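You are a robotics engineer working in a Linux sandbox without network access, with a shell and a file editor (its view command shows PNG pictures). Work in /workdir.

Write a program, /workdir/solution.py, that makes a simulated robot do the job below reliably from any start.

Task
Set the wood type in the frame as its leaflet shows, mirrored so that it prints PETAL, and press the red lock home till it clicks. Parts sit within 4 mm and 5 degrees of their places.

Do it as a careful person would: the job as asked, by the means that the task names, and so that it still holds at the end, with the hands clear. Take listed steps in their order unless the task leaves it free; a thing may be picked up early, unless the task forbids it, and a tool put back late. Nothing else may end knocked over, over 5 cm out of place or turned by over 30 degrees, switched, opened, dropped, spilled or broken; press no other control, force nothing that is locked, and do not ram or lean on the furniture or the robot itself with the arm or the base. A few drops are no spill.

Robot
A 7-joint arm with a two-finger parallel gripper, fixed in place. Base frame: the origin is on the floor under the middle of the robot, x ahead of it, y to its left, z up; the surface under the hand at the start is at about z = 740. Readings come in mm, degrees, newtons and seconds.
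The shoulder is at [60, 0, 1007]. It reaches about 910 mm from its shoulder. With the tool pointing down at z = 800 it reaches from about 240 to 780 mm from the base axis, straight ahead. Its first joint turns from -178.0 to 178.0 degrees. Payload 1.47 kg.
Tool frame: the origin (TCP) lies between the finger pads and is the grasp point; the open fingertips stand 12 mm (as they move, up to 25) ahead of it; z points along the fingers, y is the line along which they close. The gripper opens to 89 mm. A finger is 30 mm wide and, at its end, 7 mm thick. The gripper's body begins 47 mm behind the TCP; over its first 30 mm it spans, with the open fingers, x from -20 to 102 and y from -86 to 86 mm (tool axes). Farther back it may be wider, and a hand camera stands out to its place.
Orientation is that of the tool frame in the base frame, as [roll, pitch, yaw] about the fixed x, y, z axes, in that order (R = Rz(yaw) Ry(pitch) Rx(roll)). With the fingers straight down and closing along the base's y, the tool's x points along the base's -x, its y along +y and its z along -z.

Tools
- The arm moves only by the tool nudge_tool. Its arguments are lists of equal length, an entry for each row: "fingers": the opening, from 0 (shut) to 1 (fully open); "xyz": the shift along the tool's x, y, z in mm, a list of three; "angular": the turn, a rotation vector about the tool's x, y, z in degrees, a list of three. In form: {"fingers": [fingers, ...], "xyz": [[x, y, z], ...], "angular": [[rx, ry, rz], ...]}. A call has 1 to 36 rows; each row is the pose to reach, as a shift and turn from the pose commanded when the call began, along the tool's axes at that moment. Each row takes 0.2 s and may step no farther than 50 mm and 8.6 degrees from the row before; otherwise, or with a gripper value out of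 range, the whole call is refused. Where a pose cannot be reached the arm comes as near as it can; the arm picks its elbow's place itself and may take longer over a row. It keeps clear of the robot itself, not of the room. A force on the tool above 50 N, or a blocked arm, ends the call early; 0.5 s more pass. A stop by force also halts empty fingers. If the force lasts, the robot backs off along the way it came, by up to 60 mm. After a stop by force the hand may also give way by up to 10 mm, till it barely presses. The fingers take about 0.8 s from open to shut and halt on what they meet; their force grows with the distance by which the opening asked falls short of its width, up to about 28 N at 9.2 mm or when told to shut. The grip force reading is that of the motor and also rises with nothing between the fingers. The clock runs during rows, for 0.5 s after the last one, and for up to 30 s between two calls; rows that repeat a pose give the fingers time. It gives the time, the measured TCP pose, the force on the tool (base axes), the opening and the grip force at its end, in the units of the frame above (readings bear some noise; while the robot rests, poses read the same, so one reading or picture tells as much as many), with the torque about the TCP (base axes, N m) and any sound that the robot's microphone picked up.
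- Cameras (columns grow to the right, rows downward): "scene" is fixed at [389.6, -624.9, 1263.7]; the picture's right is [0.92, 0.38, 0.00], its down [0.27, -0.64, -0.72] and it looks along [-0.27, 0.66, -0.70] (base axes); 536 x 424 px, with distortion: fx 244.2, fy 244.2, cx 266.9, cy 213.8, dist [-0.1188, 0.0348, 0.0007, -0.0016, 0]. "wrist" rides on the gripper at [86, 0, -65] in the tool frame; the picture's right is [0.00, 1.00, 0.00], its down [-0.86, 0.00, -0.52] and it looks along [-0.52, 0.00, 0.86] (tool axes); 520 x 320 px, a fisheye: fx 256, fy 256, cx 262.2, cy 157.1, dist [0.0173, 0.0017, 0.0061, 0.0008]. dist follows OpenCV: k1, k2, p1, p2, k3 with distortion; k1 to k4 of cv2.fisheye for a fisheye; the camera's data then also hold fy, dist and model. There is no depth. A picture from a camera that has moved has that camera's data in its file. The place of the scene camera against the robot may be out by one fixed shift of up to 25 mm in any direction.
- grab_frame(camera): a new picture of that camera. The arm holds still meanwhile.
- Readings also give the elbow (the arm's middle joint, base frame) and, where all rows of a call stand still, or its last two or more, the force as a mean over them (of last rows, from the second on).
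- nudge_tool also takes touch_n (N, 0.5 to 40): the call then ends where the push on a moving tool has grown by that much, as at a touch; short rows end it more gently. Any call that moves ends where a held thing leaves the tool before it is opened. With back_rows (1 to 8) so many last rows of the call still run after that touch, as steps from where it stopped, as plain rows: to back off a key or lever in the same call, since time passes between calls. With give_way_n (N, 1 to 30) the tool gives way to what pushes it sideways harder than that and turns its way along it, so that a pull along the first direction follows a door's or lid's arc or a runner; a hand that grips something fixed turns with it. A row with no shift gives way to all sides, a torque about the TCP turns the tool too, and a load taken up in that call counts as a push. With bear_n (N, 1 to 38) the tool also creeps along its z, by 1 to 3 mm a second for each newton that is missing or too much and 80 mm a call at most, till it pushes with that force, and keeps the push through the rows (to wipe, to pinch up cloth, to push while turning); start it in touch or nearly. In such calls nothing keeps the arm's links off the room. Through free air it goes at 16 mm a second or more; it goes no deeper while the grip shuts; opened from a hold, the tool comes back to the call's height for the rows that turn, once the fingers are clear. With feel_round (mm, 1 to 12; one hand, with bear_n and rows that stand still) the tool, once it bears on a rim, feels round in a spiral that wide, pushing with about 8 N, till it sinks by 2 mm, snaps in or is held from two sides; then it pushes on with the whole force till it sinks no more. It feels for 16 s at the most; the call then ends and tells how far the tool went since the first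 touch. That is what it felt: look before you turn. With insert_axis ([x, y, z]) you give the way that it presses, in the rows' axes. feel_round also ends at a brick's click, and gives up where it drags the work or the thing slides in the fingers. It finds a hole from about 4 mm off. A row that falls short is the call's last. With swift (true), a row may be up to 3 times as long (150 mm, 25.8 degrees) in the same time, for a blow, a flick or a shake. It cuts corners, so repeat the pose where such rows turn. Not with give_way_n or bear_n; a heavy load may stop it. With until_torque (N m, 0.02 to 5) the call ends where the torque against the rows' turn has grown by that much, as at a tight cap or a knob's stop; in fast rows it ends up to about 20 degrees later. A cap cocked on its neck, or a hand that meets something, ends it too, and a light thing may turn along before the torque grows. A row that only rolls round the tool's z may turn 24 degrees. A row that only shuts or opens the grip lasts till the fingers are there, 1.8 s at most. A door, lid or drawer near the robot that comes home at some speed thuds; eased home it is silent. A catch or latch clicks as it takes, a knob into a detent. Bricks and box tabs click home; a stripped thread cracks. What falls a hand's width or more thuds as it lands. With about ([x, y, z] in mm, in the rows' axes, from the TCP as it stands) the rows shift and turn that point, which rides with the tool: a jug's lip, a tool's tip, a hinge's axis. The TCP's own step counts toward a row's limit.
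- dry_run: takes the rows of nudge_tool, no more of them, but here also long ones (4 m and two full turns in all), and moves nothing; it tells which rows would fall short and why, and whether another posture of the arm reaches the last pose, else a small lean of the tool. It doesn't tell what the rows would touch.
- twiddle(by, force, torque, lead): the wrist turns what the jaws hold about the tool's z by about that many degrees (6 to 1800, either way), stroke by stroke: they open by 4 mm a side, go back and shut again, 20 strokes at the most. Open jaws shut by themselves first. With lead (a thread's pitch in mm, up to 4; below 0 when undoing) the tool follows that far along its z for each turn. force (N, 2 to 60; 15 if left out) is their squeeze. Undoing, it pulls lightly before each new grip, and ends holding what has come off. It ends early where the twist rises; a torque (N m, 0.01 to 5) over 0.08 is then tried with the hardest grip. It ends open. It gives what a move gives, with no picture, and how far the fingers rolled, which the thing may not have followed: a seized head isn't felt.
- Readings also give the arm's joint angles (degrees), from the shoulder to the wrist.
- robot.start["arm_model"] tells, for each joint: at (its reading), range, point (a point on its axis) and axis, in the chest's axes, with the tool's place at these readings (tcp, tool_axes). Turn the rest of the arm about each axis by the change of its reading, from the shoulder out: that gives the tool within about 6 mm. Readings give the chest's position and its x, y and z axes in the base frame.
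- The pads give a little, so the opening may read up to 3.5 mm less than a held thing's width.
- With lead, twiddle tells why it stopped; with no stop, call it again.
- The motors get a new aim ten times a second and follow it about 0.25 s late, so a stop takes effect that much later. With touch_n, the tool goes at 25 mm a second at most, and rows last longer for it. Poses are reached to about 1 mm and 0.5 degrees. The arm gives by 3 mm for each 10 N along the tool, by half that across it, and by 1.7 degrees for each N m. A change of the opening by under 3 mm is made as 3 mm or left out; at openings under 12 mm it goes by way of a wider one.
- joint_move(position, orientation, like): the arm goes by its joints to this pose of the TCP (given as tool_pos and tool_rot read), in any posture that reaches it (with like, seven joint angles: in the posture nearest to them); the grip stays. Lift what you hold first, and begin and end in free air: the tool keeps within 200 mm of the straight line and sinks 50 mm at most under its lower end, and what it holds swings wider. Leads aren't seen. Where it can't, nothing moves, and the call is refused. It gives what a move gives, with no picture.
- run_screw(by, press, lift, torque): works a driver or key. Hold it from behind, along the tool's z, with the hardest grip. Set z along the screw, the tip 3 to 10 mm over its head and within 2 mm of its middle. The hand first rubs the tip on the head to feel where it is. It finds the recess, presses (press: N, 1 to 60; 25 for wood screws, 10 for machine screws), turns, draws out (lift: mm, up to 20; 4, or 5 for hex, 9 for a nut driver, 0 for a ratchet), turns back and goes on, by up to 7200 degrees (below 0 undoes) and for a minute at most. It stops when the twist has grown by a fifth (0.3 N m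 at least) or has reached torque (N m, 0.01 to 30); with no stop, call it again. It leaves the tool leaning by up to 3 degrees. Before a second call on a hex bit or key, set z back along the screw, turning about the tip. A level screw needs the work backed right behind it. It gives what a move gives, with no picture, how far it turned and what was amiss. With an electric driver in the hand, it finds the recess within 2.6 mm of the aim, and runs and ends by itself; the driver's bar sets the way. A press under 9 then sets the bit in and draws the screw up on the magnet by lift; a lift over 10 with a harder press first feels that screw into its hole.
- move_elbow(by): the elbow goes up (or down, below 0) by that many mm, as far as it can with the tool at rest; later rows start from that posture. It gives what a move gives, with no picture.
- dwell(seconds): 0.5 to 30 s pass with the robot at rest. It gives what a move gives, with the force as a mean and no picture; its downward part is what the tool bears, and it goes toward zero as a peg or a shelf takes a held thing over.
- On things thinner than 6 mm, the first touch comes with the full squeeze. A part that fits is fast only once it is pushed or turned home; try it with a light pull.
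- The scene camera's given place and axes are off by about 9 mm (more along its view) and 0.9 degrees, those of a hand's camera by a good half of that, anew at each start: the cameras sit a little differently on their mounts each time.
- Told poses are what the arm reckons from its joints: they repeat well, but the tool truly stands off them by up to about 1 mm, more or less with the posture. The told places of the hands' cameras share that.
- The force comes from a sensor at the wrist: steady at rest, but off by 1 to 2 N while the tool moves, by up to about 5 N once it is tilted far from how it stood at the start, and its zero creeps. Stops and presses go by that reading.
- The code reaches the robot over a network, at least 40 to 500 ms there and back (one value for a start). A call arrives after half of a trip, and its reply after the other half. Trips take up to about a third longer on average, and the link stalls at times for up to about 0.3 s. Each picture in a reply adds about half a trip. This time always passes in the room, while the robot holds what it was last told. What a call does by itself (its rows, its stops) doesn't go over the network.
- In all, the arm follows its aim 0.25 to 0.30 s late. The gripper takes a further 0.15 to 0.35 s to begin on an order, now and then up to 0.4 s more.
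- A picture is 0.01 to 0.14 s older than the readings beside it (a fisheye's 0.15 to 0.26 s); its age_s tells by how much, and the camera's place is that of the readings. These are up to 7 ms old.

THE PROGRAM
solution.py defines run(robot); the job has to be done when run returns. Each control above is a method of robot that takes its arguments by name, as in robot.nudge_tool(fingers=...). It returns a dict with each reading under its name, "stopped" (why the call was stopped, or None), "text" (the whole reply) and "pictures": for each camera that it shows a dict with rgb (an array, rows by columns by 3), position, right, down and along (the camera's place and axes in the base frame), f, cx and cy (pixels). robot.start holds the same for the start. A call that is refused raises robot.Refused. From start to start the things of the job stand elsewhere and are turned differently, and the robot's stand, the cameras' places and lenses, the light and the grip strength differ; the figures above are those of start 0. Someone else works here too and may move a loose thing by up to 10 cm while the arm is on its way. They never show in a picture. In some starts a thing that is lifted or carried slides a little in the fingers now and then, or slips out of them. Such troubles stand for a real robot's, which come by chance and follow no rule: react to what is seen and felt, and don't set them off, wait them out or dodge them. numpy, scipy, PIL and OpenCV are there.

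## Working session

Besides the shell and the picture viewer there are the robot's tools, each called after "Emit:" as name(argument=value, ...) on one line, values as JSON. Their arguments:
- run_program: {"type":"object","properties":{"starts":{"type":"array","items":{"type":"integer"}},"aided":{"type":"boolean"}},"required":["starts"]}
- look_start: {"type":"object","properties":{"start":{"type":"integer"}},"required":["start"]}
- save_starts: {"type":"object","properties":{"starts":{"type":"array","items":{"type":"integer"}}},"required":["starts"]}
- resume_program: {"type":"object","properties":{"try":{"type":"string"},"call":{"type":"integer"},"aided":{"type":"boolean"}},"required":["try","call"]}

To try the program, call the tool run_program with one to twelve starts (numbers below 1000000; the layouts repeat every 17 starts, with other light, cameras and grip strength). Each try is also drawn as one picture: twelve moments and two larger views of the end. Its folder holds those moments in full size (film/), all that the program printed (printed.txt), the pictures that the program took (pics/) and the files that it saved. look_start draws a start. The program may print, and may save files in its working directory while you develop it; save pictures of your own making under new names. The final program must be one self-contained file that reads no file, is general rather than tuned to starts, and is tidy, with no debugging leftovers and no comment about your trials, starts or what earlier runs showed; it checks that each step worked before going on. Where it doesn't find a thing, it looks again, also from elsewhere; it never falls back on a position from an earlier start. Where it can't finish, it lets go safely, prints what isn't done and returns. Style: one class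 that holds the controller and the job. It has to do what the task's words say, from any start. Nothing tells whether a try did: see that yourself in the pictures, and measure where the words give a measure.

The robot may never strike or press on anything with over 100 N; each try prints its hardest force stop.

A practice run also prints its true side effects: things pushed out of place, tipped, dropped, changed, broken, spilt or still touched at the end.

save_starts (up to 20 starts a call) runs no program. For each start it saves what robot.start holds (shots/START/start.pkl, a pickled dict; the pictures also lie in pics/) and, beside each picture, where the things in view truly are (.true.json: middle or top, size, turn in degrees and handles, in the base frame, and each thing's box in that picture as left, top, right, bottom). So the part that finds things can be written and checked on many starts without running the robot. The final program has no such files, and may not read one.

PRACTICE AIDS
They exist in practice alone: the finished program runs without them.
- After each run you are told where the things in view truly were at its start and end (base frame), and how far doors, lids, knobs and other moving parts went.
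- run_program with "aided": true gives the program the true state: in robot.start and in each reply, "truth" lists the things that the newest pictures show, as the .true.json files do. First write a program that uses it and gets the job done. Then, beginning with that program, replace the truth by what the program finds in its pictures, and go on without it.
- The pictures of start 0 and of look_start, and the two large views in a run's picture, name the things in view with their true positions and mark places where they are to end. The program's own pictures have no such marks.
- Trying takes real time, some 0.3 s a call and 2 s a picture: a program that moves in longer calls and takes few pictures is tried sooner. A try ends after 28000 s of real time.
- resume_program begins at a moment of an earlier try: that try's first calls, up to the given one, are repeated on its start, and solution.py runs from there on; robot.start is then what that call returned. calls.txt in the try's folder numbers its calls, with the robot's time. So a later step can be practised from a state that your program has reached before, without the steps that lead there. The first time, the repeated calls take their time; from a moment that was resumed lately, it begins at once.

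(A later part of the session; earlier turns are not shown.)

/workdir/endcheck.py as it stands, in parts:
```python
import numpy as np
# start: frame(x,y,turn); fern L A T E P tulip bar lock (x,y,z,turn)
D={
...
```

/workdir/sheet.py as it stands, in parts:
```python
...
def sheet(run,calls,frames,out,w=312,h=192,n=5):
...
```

Emit:
run_program(starts=[426,427,428,429,430,431,432,433,434,435])

```text
start 426: the program ran to its end; ended at 838 s after 387 calls; force stops 0; side effects: none; picture: runs/034_start426/film.png
truly, at the start (base frame, mm): type frame middle [629.0, 17.0, 749.0], turned -78.0 degrees; fern ornament block middle [574.0, -259.0, 758.0], turned 81.0 degrees; letter l block middle [698.0, 342.0, 758.0], turned -45.0 degrees; letter a block middle [614.0, 356.0, 758.0], turned -47.0 degrees; letter t block middle [483.0, 330.0, 752.0], turned -113.0 degrees; letter e block middle [798.0, -264.0, 752.0], turned 76.0 degrees; letter p block middle [580.0, 267.0, 758.0], turned -10.0 degrees; tulip ornament block middle [659.0, 263.0, 758.0], turned -92.0 degrees; spacing bar middle [660.0, -245.0, 754.0], turned -90.0 degrees; red spring lock middle [537.0, -340.0, 755.0], turned -154.0 degrees; type block board middle [621.0, 299.0, 744.0], turned -92.0 degrees
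truly, at the end (base frame, mm): type frame middle [629.0, 17.0, 749.0], turned -78.0 degrees; fern ornament block middle [606.0, 94.0, 762.0], turned -78.0 degrees; letter l block middle [611.0, 70.0, 762.0], turned -78.0 degrees; letter a block middle [615.0, 47.0, 762.0], turned -78.0 degrees; letter t block middle [620.0, 22.0, 762.0], turned -78.0 degrees; letter e block middle [626.0, 0.0, 762.0], turned -78.0 degrees; letter p block middle [630.0, -20.0, 762.0], turned -78.0 degrees; tulip ornament block middle [636.0, -43.0, 762.0], turned -78.0 degrees; spacing bar middle [647.0, 21.0, 758.0], turned -78.0 degrees; red spring lock middle [639.0, -67.0, 761.0], turned -78.0 degrees; type lock board middle [615.0, -245.0, 744.0], turned -90.0 degrees; type setting leaflet middle [856.0, 50.0, 873.0], turned -94.0 degrees; type block board middle [621.0, 299.0, 744.0], turned -92.0 degrees
The part T has slipped from the fingers.
The part E has slipped from the fingers.
The line is set and locked.

start 427: the program ran to its end; ended at 755 s after 320 calls; force stops 0; side effects: none; picture: runs/034_start427/film.png
truly, at the start (base frame, mm): type frame middle [583.0, -36.0, 749.0], turned 135.0 degrees; fern ornament block middle [570.0, -295.0, 758.0], turned -90.0 degrees; letter l block middle [493.0, 418.0, 752.0], turned 65.0 degrees; letter a block middle [625.0, 268.0, 758.0], turned 141.0 degrees; letter t block middle [421.0, 115.0, 752.0], turned -11.0 degrees; letter e block middle [552.0, -201.0, 758.0], turned 117.0 degrees; letter p block middle [593.0, 199.0, 758.0], turned 96.0 degrees; tulip ornament block middle [655.0, 190.0, 758.0], turned -90.0 degrees; spacing bar middle [660.0, -295.0, 754.0], turned -90.0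 degrees; red spring lock middle [598.0, -488.0, 749.0], turned 30.0 degrees; type lock board middle [615.0, -295.0, 744.0], turned -90.0 degrees
truly, at the end (base frame, mm): type frame middle [583.0, -36.0, 749.0], turned 135.0 degrees; fern ornament block middle [644.0, -87.0, 762.0], turned 135.0 degrees; letter l block middle [626.0, -70.0, 762.0], turned 135.0 degrees; letter a block middle [611.0, -53.0, 762.0], turned 135.0 degrees; letter t block middle [592.0, -35.0, 762.0], turned 135.0 degrees; letter e block middle [577.0, -19.0, 762.0], turned 135.0 degrees; letter p block middle [562.0, -4.0, 762.0], turned 135.0 degrees; tulip ornament block middle [545.0, 12.0, 762.0], turned 135.0 degrees; spacing bar middle [571.0, -49.0, 758.0], turned -45.0 degrees; red spring lock middle [528.0, 29.0, 761.0], turned 135.0 degrees; type block board middle [615.0, 225.0, 744.0], turned -90.0 degrees; type lock board middle [615.0, -295.0, 744.0], turned -90.0 degrees; type setting leaflet middle [858.0, 11.0, 873.0], turned -97.0 degrees
The line is set and locked.

start 428: the program ran to its end; ended at 856 s after 363 calls; force stops 0; side effects: none; picture: runs/034_start428/film.png
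truly, at the start (base frame, mm): type frame middle [590.0, 32.0, 749.0], turned -29.0 degrees; fern ornament block middle [573.0, -260.0, 758.0], turned -90.0 degrees; letter l block middle [678.0, -120.0, 752.0], turned -4.0 degrees; letter a block middle [605.0, 359.0, 758.0], turned -87.0 degrees; letter t block middle [807.0, 303.0, 752.0], turned -28.0 degrees; letter e block middle [744.0, -249.0, 752.0], turned -52.0 degrees; letter p block middle [567.0, 286.0, 758.0], turned -87.0 degrees; tulip ornament block middle [629.0, 250.0, 758.0], turned -132.0 degrees; spacing bar middle [663.0, -260.0, 754.0], turned -90.0 degrees; red spring lock middle [365.0, -246.0, 749.0], turned -168.0 degrees; type lock board middle [618.0, -260.0, 744.0], turned -90.0 degrees
truly, at the end (base frame, mm): type frame middle [590.0, 32.0, 749.0], turned -29.0 degrees; fern ornament block middle [517.0, 64.0, 762.0], turned -29.0 degrees; letter l block middle [538.0, 52.0, 762.0], turned -29.0 degrees; letter a block middle [559.0, 41.0, 762.0], turned -29.0 degrees; letter t block middle [581.0, 29.0, 762.0], turned -29.0 degrees; letter e block middle [601.0, 19.0, 762.0], turned -29.0 degrees; letter p block middle [619.0, 8.0, 762.0], turned -29.0 degrees; tulip ornament block middle [640.0, -3.0, 762.0], turned -29.0 degrees; spacing bar middle [599.0, 48.0, 758.0], turned -29.0 degrees; red spring lock middle [661.0, -15.0, 761.0], turned -29.0 degrees; type block board middle [602.0, 289.0, 744.0], turned -87.0 degrees; type setting leaflet middle [854.0, 38.0, 873.0], turned -90.0 degrees; type lock board middle [618.0, -260.0, 744.0], turned -90.0 degrees
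The line is set and locked.

start 429: the program ran to its end; ended at 866 s after 386 calls; force stops 0; side effects: none; picture: runs/034_start429/film.png
truly, at the start (base frame, mm): type frame middle [623.0, -22.0, 749.0], turned 78.0 degrees; fern ornament block middle [578.0, -283.0, 758.0], turned -77.0 degrees; letter l block middle [784.0, 268.0, 752.0], turned -33.0 degrees; letter a block middle [601.0, 305.0, 758.0], turned 31.0 degrees; letter t block middle [652.0, 411.0, 752.0], turned -106.0 degrees; letter e block middle [471.0, -132.0, 752.0], turned 41.0 degrees; letter p block middle [570.0, 225.0, 758.0], turned -90.0 degrees; tulip ornament block middle [642.0, 197.0, 758.0], turned 47.0 degrees; spacing bar middle [660.0, -295.0, 754.0], turned -90.0 degrees; red spring lock middle [445.0, -417.0, 749.0], turned -149.0 degrees; type block board middle [615.0, 225.0, 744.0], turned -90.0 degrees
truly, at the end (base frame, mm): type frame middle [559.0, -22.0, 749.0], turned 78.0 degrees; fern ornament block middle [549.0, -101.0, 762.0], turned 78.0 degrees; letter l block middle [555.0, -77.0, 762.0], turned 78.0 degrees; letter a block middle [559.0, -55.0, 762.0], turned 78.0 degrees; letter t block middle [564.0, -30.0, 762.0], turned 78.0 degrees; letter e block middle [569.0, -8.0, 762.0], turned 78.0 degrees; letter p block middle [574.0, 13.0, 762.0], turned 78.0 degrees; tulip ornament block middle [579.0, 36.0, 762.0], turned 78.0 degrees; spacing bar middle [542.0, -18.0, 758.0], turned -102.0 degrees; red spring lock middle [584.0, 59.0, 761.0], turned -102.0 degrees; type block board middle [615.0, 225.0, 744.0], turned -90.0 degrees; type lock board middle [615.0, -295.0, 744.0], turned -90.0 degrees; type setting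 leaflet middle [858.0, -77.0, 873.0], turned -89.0 degrees
The line is set and locked.

start 430: the program ran to its end; ended at 723 s after 327 calls; force stops 0; side effects: none; picture: runs/034_start430/film.png
truly, at the start (base frame, mm): type frame middle [558.0, -33.0, 749.0], turned 128.0 degrees; fern ornament block middle [516.0, -270.0, 758.0], turned 84.0 degrees; letter l block middle [643.0, 143.0, 758.0], turned -23.0 degrees; letter a block middle [548.0, 279.0, 758.0], turned 167.0 degrees; letter t block middle [471.0, 401.0, 752.0], turned -19.0 degrees; letter e block middle [488.0, -214.0, 758.0], turned -19.0 degrees; letter p block middle [520.0, 225.0, 758.0], turned -90.0 degrees; tulip ornament block middle [605.0, 190.0, 758.0], turned -90.0 degrees; spacing bar middle [610.0, -295.0, 754.0], turned -90.0 degrees; red spring lock middle [505.0, -480.0, 749.0], turned -24.0 degrees; type block board middle [565.0, 225.0, 744.0], turned -90.0 degrees
truly, at the end (base frame, mm): type frame middle [558.0, -33.0, 749.0], turned 128.0 degrees; fern ornament block middle [612.0, -91.0, 762.0], turned 128.0 degrees; letter l block middle [597.0, -72.0, 762.0], turned 128.0 degrees; letter a block middle [583.0, -54.0, 762.0], turned 128.0 degrees; letter t block middle [567.0, -34.0, 762.0], turned 128.0 degrees; letter e block middle [554.0, -16.0, 762.0], turned 128.0 degrees; letter p block middle [541.0, 1.0, 762.0], turned 128.0 degrees; tulip ornament block middle [526.0, 20.0, 762.0], turned 128.0 degrees; spacing bar middle [544.0, -44.0, 758.0], turned -52.0 degrees; red spring lock middle [511.0, 39.0, 761.0], turned 127.0 degrees; type setting leaflet middle [812.0, 15.0, 873.0], turned -91.0 degrees; type block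 board middle [565.0, 225.0, 744.0], turned -90.0 degrees; type lock board middle [565.0, -295.0, 744.0], turned -90.0 degrees
The line is set and locked.

start 431: the program ran to its end; ended at 1192 s after 530 calls; force stops 0; side effects: none; picture: runs/034_start431/film.png
truly, at the start (base frame, mm): type frame middle [666.0, -76.0, 749.0], turned 13.0 degrees; fern ornament block middle [711.0, -271.0, 758.0], turned -135.0 degrees; letter l block middle [636.0, 169.0, 759.0], turned -90.0 degrees; letter a block middle [780.0, 296.0, 758.0], turned 108.0 degrees; letter t block middle [563.0, 101.0, 752.0], turned 79.0 degrees; letter e block middle [716.0, 40.0, 752.0], turned -162.0 degrees; letter p block middle [670.0, 225.0, 758.0], turned -90.0 degrees; tulip ornament block middle [755.0, 190.0, 758.0], turned -90.0 degrees; spacing bar middle [760.0, -295.0, 754.0], turned -90.0 degrees; red spring lock middle [584.0, -288.0, 749.0], turned 118.0 degrees; type block board middle [715.0, 225.0, 744.0], turned -90.0 degrees
truly, at the end (base frame, mm): type frame middle [666.0, -76.0, 749.0], turned 13.0 degrees; fern ornament block middle [590.0, -100.0, 762.0], turned 13.0 degrees; letter l block middle [614.0, -95.0, 762.0], turned 13.0 degrees; letter a block middle [636.0, -90.0, 762.0], turned 13.0 degrees; letter t block middle [661.0, -84.0, 762.0], turned 13.0 degrees; letter e block middle [683.0, -80.0, 762.0], turned 13.0 degrees; letter p block middle [703.0, -75.0, 762.0], turned 13.0 degrees; tulip ornament block middle [727.0, -70.0, 762.0], turned 13.0 degrees; spacing bar middle [662.0, -59.0, 758.0], turned 13.0 degrees; red spring lock middle [750.0, -65.0, 761.0], turned 13.0 degrees; type lock board middle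 [715.0, -295.0, 744.0], turned -90.0 degrees; type block board middle [715.0, 225.0, 744.0], turned -90.0 degrees; type setting leaflet middle [973.0, -38.0, 873.0], turned -85.0 degrees
The part tulip has slipped from the fingers.
The part lock has slipped from the fingers.
The line is set and locked.

start 432: the program ran to its end; ended at 836 s after 345 calls; force stops 0; side effects: none; picture: runs/034_start432/film.png
truly, at the start (base frame, mm): type frame middle [661.0, -82.0, 749.0], turned -85.0 degrees; fern ornament block middle [663.0, -329.0, 758.0], turned 30.0 degrees; letter l block middle [602.0, 214.0, 758.0], turned -10.0 degrees; letter a block middle [681.0, 220.0, 758.0], turned 175.0 degrees; letter t block middle [597.0, 321.0, 752.0], turned -140.0 degrees; letter e block middle [506.0, -155.0, 752.0], turned -113.0 degrees; letter p block middle [654.0, 157.0, 758.0], turned 60.0 degrees; tulip ornament block middle [711.0, 140.0, 758.0], turned -95.0 degrees; spacing bar middle [710.0, -345.0, 754.0], turned -90.0 degrees; red spring lock middle [540.0, -298.0, 749.0], turned 56.0 degrees; type lock board middle [665.0, -345.0, 744.0], turned -90.0 degrees
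truly, at the end (base frame, mm): type frame middle [661.0, -82.0, 749.0], turned -85.0 degrees; fern ornament block middle [648.0, -3.0, 762.0], turned -85.0 degrees; letter l block middle [650.0, -28.0, 762.0], turned -85.0 degrees; letter a block middle [652.0, -51.0, 762.0], turned -85.0 degrees; letter t block middle [655.0, -76.0, 762.0], turned -85.0 degrees; letter e block middle [656.0, -98.0, 762.0], turned -85.0 degrees; letter p block middle [658.0, -119.0, 762.0], turned -85.0 degrees; tulip ornament block middle [660.0, -143.0, 762.0], turned -85.0 degrees; spacing bar middle [679.0, -80.0, 758.0], turned -85.0 degrees; red spring lock middle [661.0, -167.0, 761.0], turned 95.0 degrees; type block board middle [674.0, 179.0, 744.0], turned -95.0 degrees; type lock board middle [665.0, -345.0, 744.0], turned -90.0 degrees; type setting leaflet middle [898.0, -98.0, 873.0], turned -90.0 degrees
The line is set and locked.

start 433: the program ran to its end; ended at 1191 s after 503 calls; force stops 0; side effects: none; picture: runs/034_start433/film.png
truly, at the start (base frame, mm): type frame middle [618.0, -18.0, 749.0], turned -155.0 degrees; fern ornament block middle [622.0, -277.0, 758.0], turned -10.0 degrees; letter l block middle [706.0, 163.0, 758.0], turned -104.0 degrees; letter a block middle [710.0, 294.0, 758.0], turned -68.0 degrees; letter t block middle [548.0, 199.0, 757.0], turned 127.0 degrees; letter e block middle [721.0, -142.0, 752.0], turned 137.0 degrees; letter p block middle [646.0, 216.0, 758.0], turned -5.0 degrees; tulip ornament block middle [701.0, 207.0, 758.0], turned -85.0 degrees; spacing bar middle [663.0, -298.0, 754.0], turned 88.0 degrees; red spring lock middle [629.0, -460.0, 749.0], turned 80.0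 degrees; type block board middle [658.0, 238.0, 744.0], turned -85.0 degrees
truly, at the end (base frame, mm): type frame middle [618.0, -18.0, 749.0], turned -155.0 degrees; fern ornament block middle [688.0, 22.0, 762.0], turned -155.0 degrees; letter l block middle [665.0, 12.0, 762.0], turned -155.0 degrees; letter a block middle [644.0, 2.0, 762.0], turned -155.0 degrees; letter t block middle [621.0, -9.0, 762.0], turned -155.0 degrees; letter e block middle [601.0, -18.0, 762.0], turned -155.0 degrees; letter p block middle [582.0, -27.0, 762.0], turned -155.0 degrees; tulip ornament block middle [560.0, -37.0, 762.0], turned -155.0 degrees; spacing bar middle [626.0, -34.0, 758.0], turned -155.0 degrees; red spring lock middle [538.0, -47.0, 761.0], turned 25.0 degrees; type block board middle [658.0, 238.0, 744.0], turned -85.0 degrees; type lock board middle [665.0, -295.0, 744.0], turned -90.0 degrees; type setting leaflet middle [920.0, -3.0, 873.0], turned -93.0 degrees
The part bar has slipped from the fingers.
The part A has slipped from the fingers.
The line is set and locked.

start 434: the program ran to its end; ended at 955 s after 407 calls; force stops 0; side effects: none; picture: runs/034_start434/film.png
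truly, at the start (base frame, mm): type frame middle [544.0, 14.0, 749.0], turned -75.0 degrees; fern ornament block middle [520.0, -245.0, 758.0], turned -90.0 degrees; letter l block middle [331.0, 216.0, 752.0], turned -7.0 degrees; letter a block middle [590.0, 357.0, 758.0], turned 83.0 degrees; letter t block middle [782.0, 257.0, 752.0], turned -147.0 degrees; letter e block middle [401.0, -70.0, 752.0], turned 152.0 degrees; letter p block middle [520.0, 275.0, 758.0], turned -90.0 degrees; tulip ornament block middle [571.0, 236.0, 758.0], turned 93.0 degrees; spacing bar middle [610.0, -245.0, 754.0], turned -90.0 degrees; red spring lock middle [611.0, -417.0, 749.0], turned 173.0 degrees; type lock board middle [565.0, -245.0, 744.0], turned -90.0 degrees; type setting leaflet middle [822.0, -17.0, 873.0], turned -81.0 degrees; type block board middle [565.0, 275.0, 744.0], turned -90.0 degrees
truly, at the end (base frame, mm): type frame middle [610.0, 12.0, 749.0], turned -70.0 degrees; fern ornament block middle [577.0, 85.0, 762.0], turned -70.0 degrees; letter l block middle [585.0, 62.0, 762.0], turned -70.0 degrees; letter a block middle [592.0, 40.0, 762.0], turned -70.0 degrees; letter t block middle [601.0, 16.0, 762.0], turned -70.0 degrees; letter e block middle [609.0, -5.0, 762.0], turned -70.0 degrees; letter p block middle [616.0, -25.0, 762.0], turned -70.0 degrees; tulip ornament block middle [625.0, -47.0, 762.0], turned -70.0 degrees; spacing bar middle [627.0, 18.0, 758.0], turned -70.0 degrees; red spring lock middle [632.0, -70.0, 761.0], turned -70.0 degrees; type setting leaflet middle [822.0, -17.0, 873.0], turned -81.0 degrees; type lock board middle [565.0, -245.0, 744.0], turned -90.0 degrees; type block board middle [565.0,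 275.0, 744.0], turned -90.0 degrees
The line is set and locked.

start 435: the program ran to its end; ended at 855 s after 334 calls; force stops 0; side effects: none; picture: runs/034_start435/film.png
truly, at the start (base frame, mm): type frame middle [670.0, 14.0, 749.0], turned -83.0 degrees; fern ornament block middle [616.0, -202.0, 758.0], turned -27.0 degrees; letter l block middle [541.0, -64.0, 752.0], turned -171.0 degrees; letter a block middle [678.0, 288.0, 758.0], turned 1.0 degrees; letter t block middle [592.0, 466.0, 752.0], turned 83.0 degrees; letter e block middle [457.0, -121.0, 752.0], turned -163.0 degrees; letter p block middle [646.0, 239.0, 758.0], turned 91.0 degrees; tulip ornament block middle [700.0, 237.0, 758.0], turned -88.0 degrees; spacing bar middle [710.0, -245.0, 754.0], turned -90.0 degrees; red spring lock middle [669.0, -337.0, 755.0], turned -101.0 degrees; type lock board middle [665.0, -245.0, 744.0], turned -90.0 degrees
truly, at the end (base frame, mm): type frame middle [670.0, 14.0, 749.0], turned -83.0 degrees; fern ornament block middle [654.0, 92.0, 762.0], turned -83.0 degrees; letter l block middle [656.0, 68.0, 762.0], turned -83.0 degrees; letter a block middle [659.0, 45.0, 762.0], turned -83.0 degrees; letter t block middle [662.0, 20.0, 762.0], turned -83.0 degrees; letter e block middle [664.0, -2.0, 762.0], turned -83.0 degrees; letter p block middle [667.0, -23.0, 762.0], turned -83.0 degrees; tulip ornament block middle [670.0, -47.0, 762.0], turned -83.0 degrees; spacing bar middle [688.0, 16.0, 758.0], turned -83.0 degrees; red spring lock middle [673.0, -71.0, 761.0], turned -82.0 degrees; type block board middle [658.0, 270.0, 744.0], turned -88.0 degrees; type lock board middle [665.0, -245.0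, 744.0], turned -90.0 degrees; type setting leaflet middle [917.0, 32.0, 873.0], turned -90.0 degrees
The line is set and locked.
```

```bash
cd /workdir && python3 - <<'E'
import re
src=open('endcheck.py').read()
D='''D={
426:"629 17 -78|606 94 762 -78|611 70 762 -78|615 47 762 -78|620 22 762 -78|626 0 762 -78|630 -20 762 -78|636 -43 762 -78|647 21 758 -78|639 -67 761 -78",
427:"583 -36 135|644 -87 762 135|626 -70 762 135|611 -53 762 135|592 -35 762 135|577 -19 762 135|562 -4 762 135|545 12 762 135|571 -49 758 -45|528 29 761 135",
428:"590 32 -29|517 64 762 -29|538 52 762 -29|559 41 762 -29|581 29 762 -29|601 19 762 -29|619 8 762 -29|640 -3 762 -29|599 48 758 -29|661 -15 761 -29",
429:"559 -22 78|549 -101 762 78|555 -77 762 78|559 -55 762 78|564 -30 762 78|569 -8 762 78|574 13 762 78|579 36 762 78|542 -18 758 -102|584 59 761 -102",
430:"558 -33 128|612 -91 762 128|597 -72 762 128|583 -54 762 128|567 -34 762 128|554 -16 762 128|541 1 762 128|526 20 762 128|544 -44 758 -52|511 39 761 127",
431:"666 -76 13|590 -100 762 13|614 -95 762 13|636 -90 762 13|661 -84 762 13|683 -80 762 13|703 -75 762 13|727 -70 762 13|662 -59 758 13|750 -65 761 13",
432:"661 -82 -85|648 -3 762 -85|650 -28 762 -85|652 -51 762 -85|655 -76 762 -85|656 -98 762 -85|658 -119 762 -85|660 -143 762 -85|679 -80 758 -85|661 -167 761 95",
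433:"618 -18 -155|688 22 762 -155|665 12 762 -155|644 2 762 -155|621 -9 762 -155|601 -18 762 -155|582 -27 762 -155|560 -37 762 -155|626 -34 758 -155|538 -47 761 25",
434:"610 12 -70|577 85 762 -70|585 62 762 -70|592 40 762 -70|601 16 762 -70|609 -5 762 -70|616 -25 762 -70|625 -47 762 -70|627 18 758 -70|632 -70 761 -70",
435:"670 14 -83|654 92 762 -83|656 68 762 -83|659 45 762 -83|662 20 762 -83|664 -2 762 -83|667 -23 762 -83|670 -47 762 -83|688 16 758 -83|673 -71 761 -82"}
'''
exec('import numpy as np\n'+D+src[src.index('S=['):])
from sheet import sheet
import cv2
sheet('034_start429',range(40,90),[(623,-22,78),(559,-22,78)],'chk429.png',260,160,6)
sheet('034_start434',range(40,90),[(544,14,-75),(610,12,-70)],'chk434.png',260,160,6)
a,b=cv2.imread('chk429.png'),cv2.imread('chk434.png')
cv2.imwrite('chk_moved.png',np.vstack([a,np.full((12,a.shape[1],3),255,np.uint8),b]))
E
cmp solution.py runs/034_start435/solution.py && echo "solution.py is the tested file"; grep -c "dbg\|open(" solution.py; grep -c "^class " solution.py
cat runs/03[124]_*/printed.txt | grep -c slipped; grep -l slipped runs/03[124]_*/printed.txt | wc -l; cat runs/03[124]_*/printed.txt | grep -c "set and locked"
```

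```text
426 worst 1.7 mm 0 deg
427 worst 0.9 mm 0 deg
428 worst 1.2 mm 0 deg
429 worst 1.0 mm 0 deg
430 worst 0.7 mm 1 deg
431 worst 1.4 mm 0 deg
432 worst 1.8 mm 0 deg
433 worst 1.3 mm 0 deg
434 worst 1.3 mm 0 deg
435 worst 1.0 mm 1 deg
solution.py is the tested file
0
1
17
8
27
```

View /workdir/chk_moved.png

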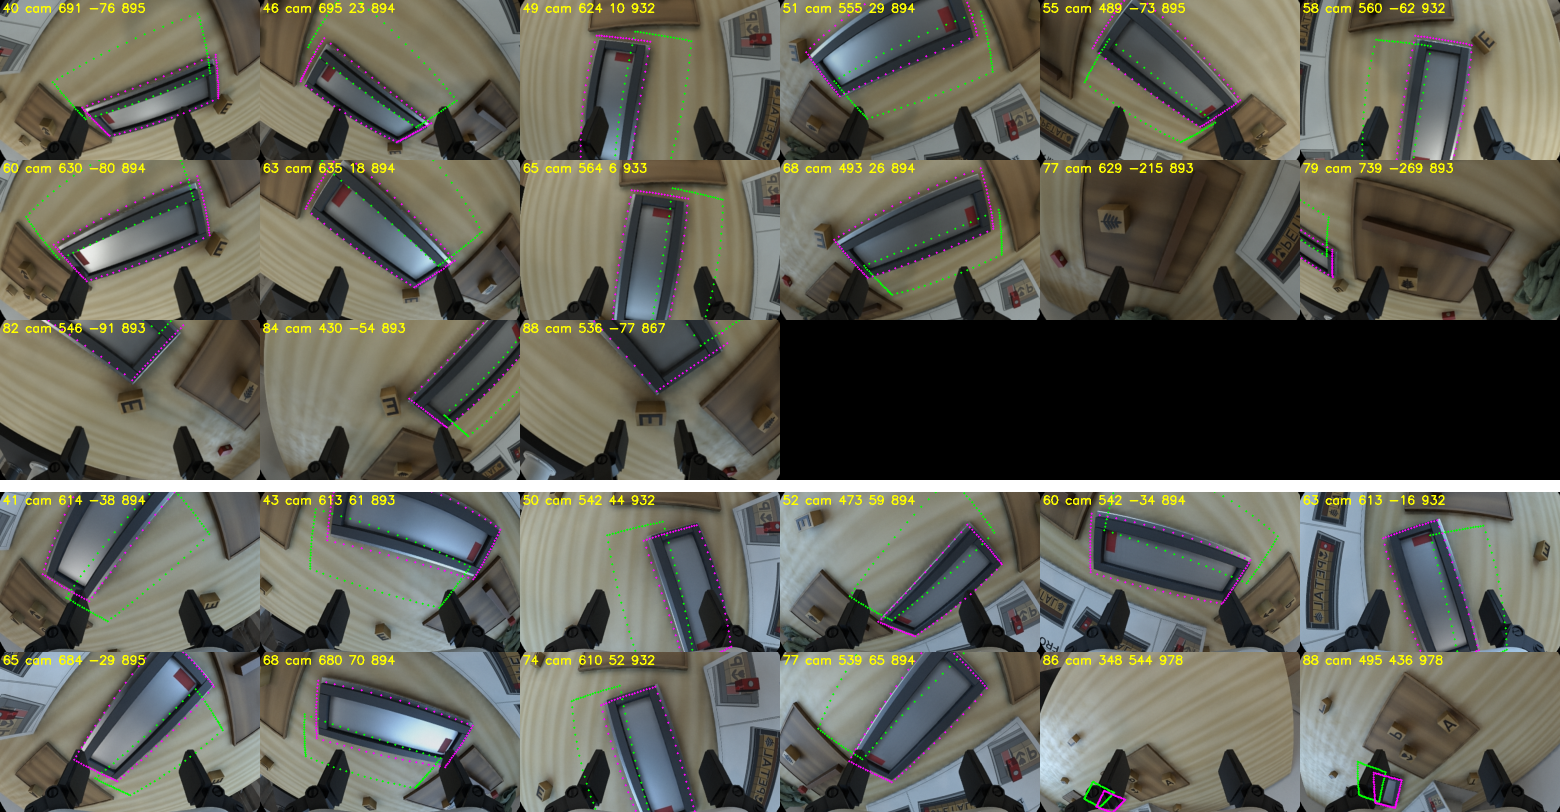

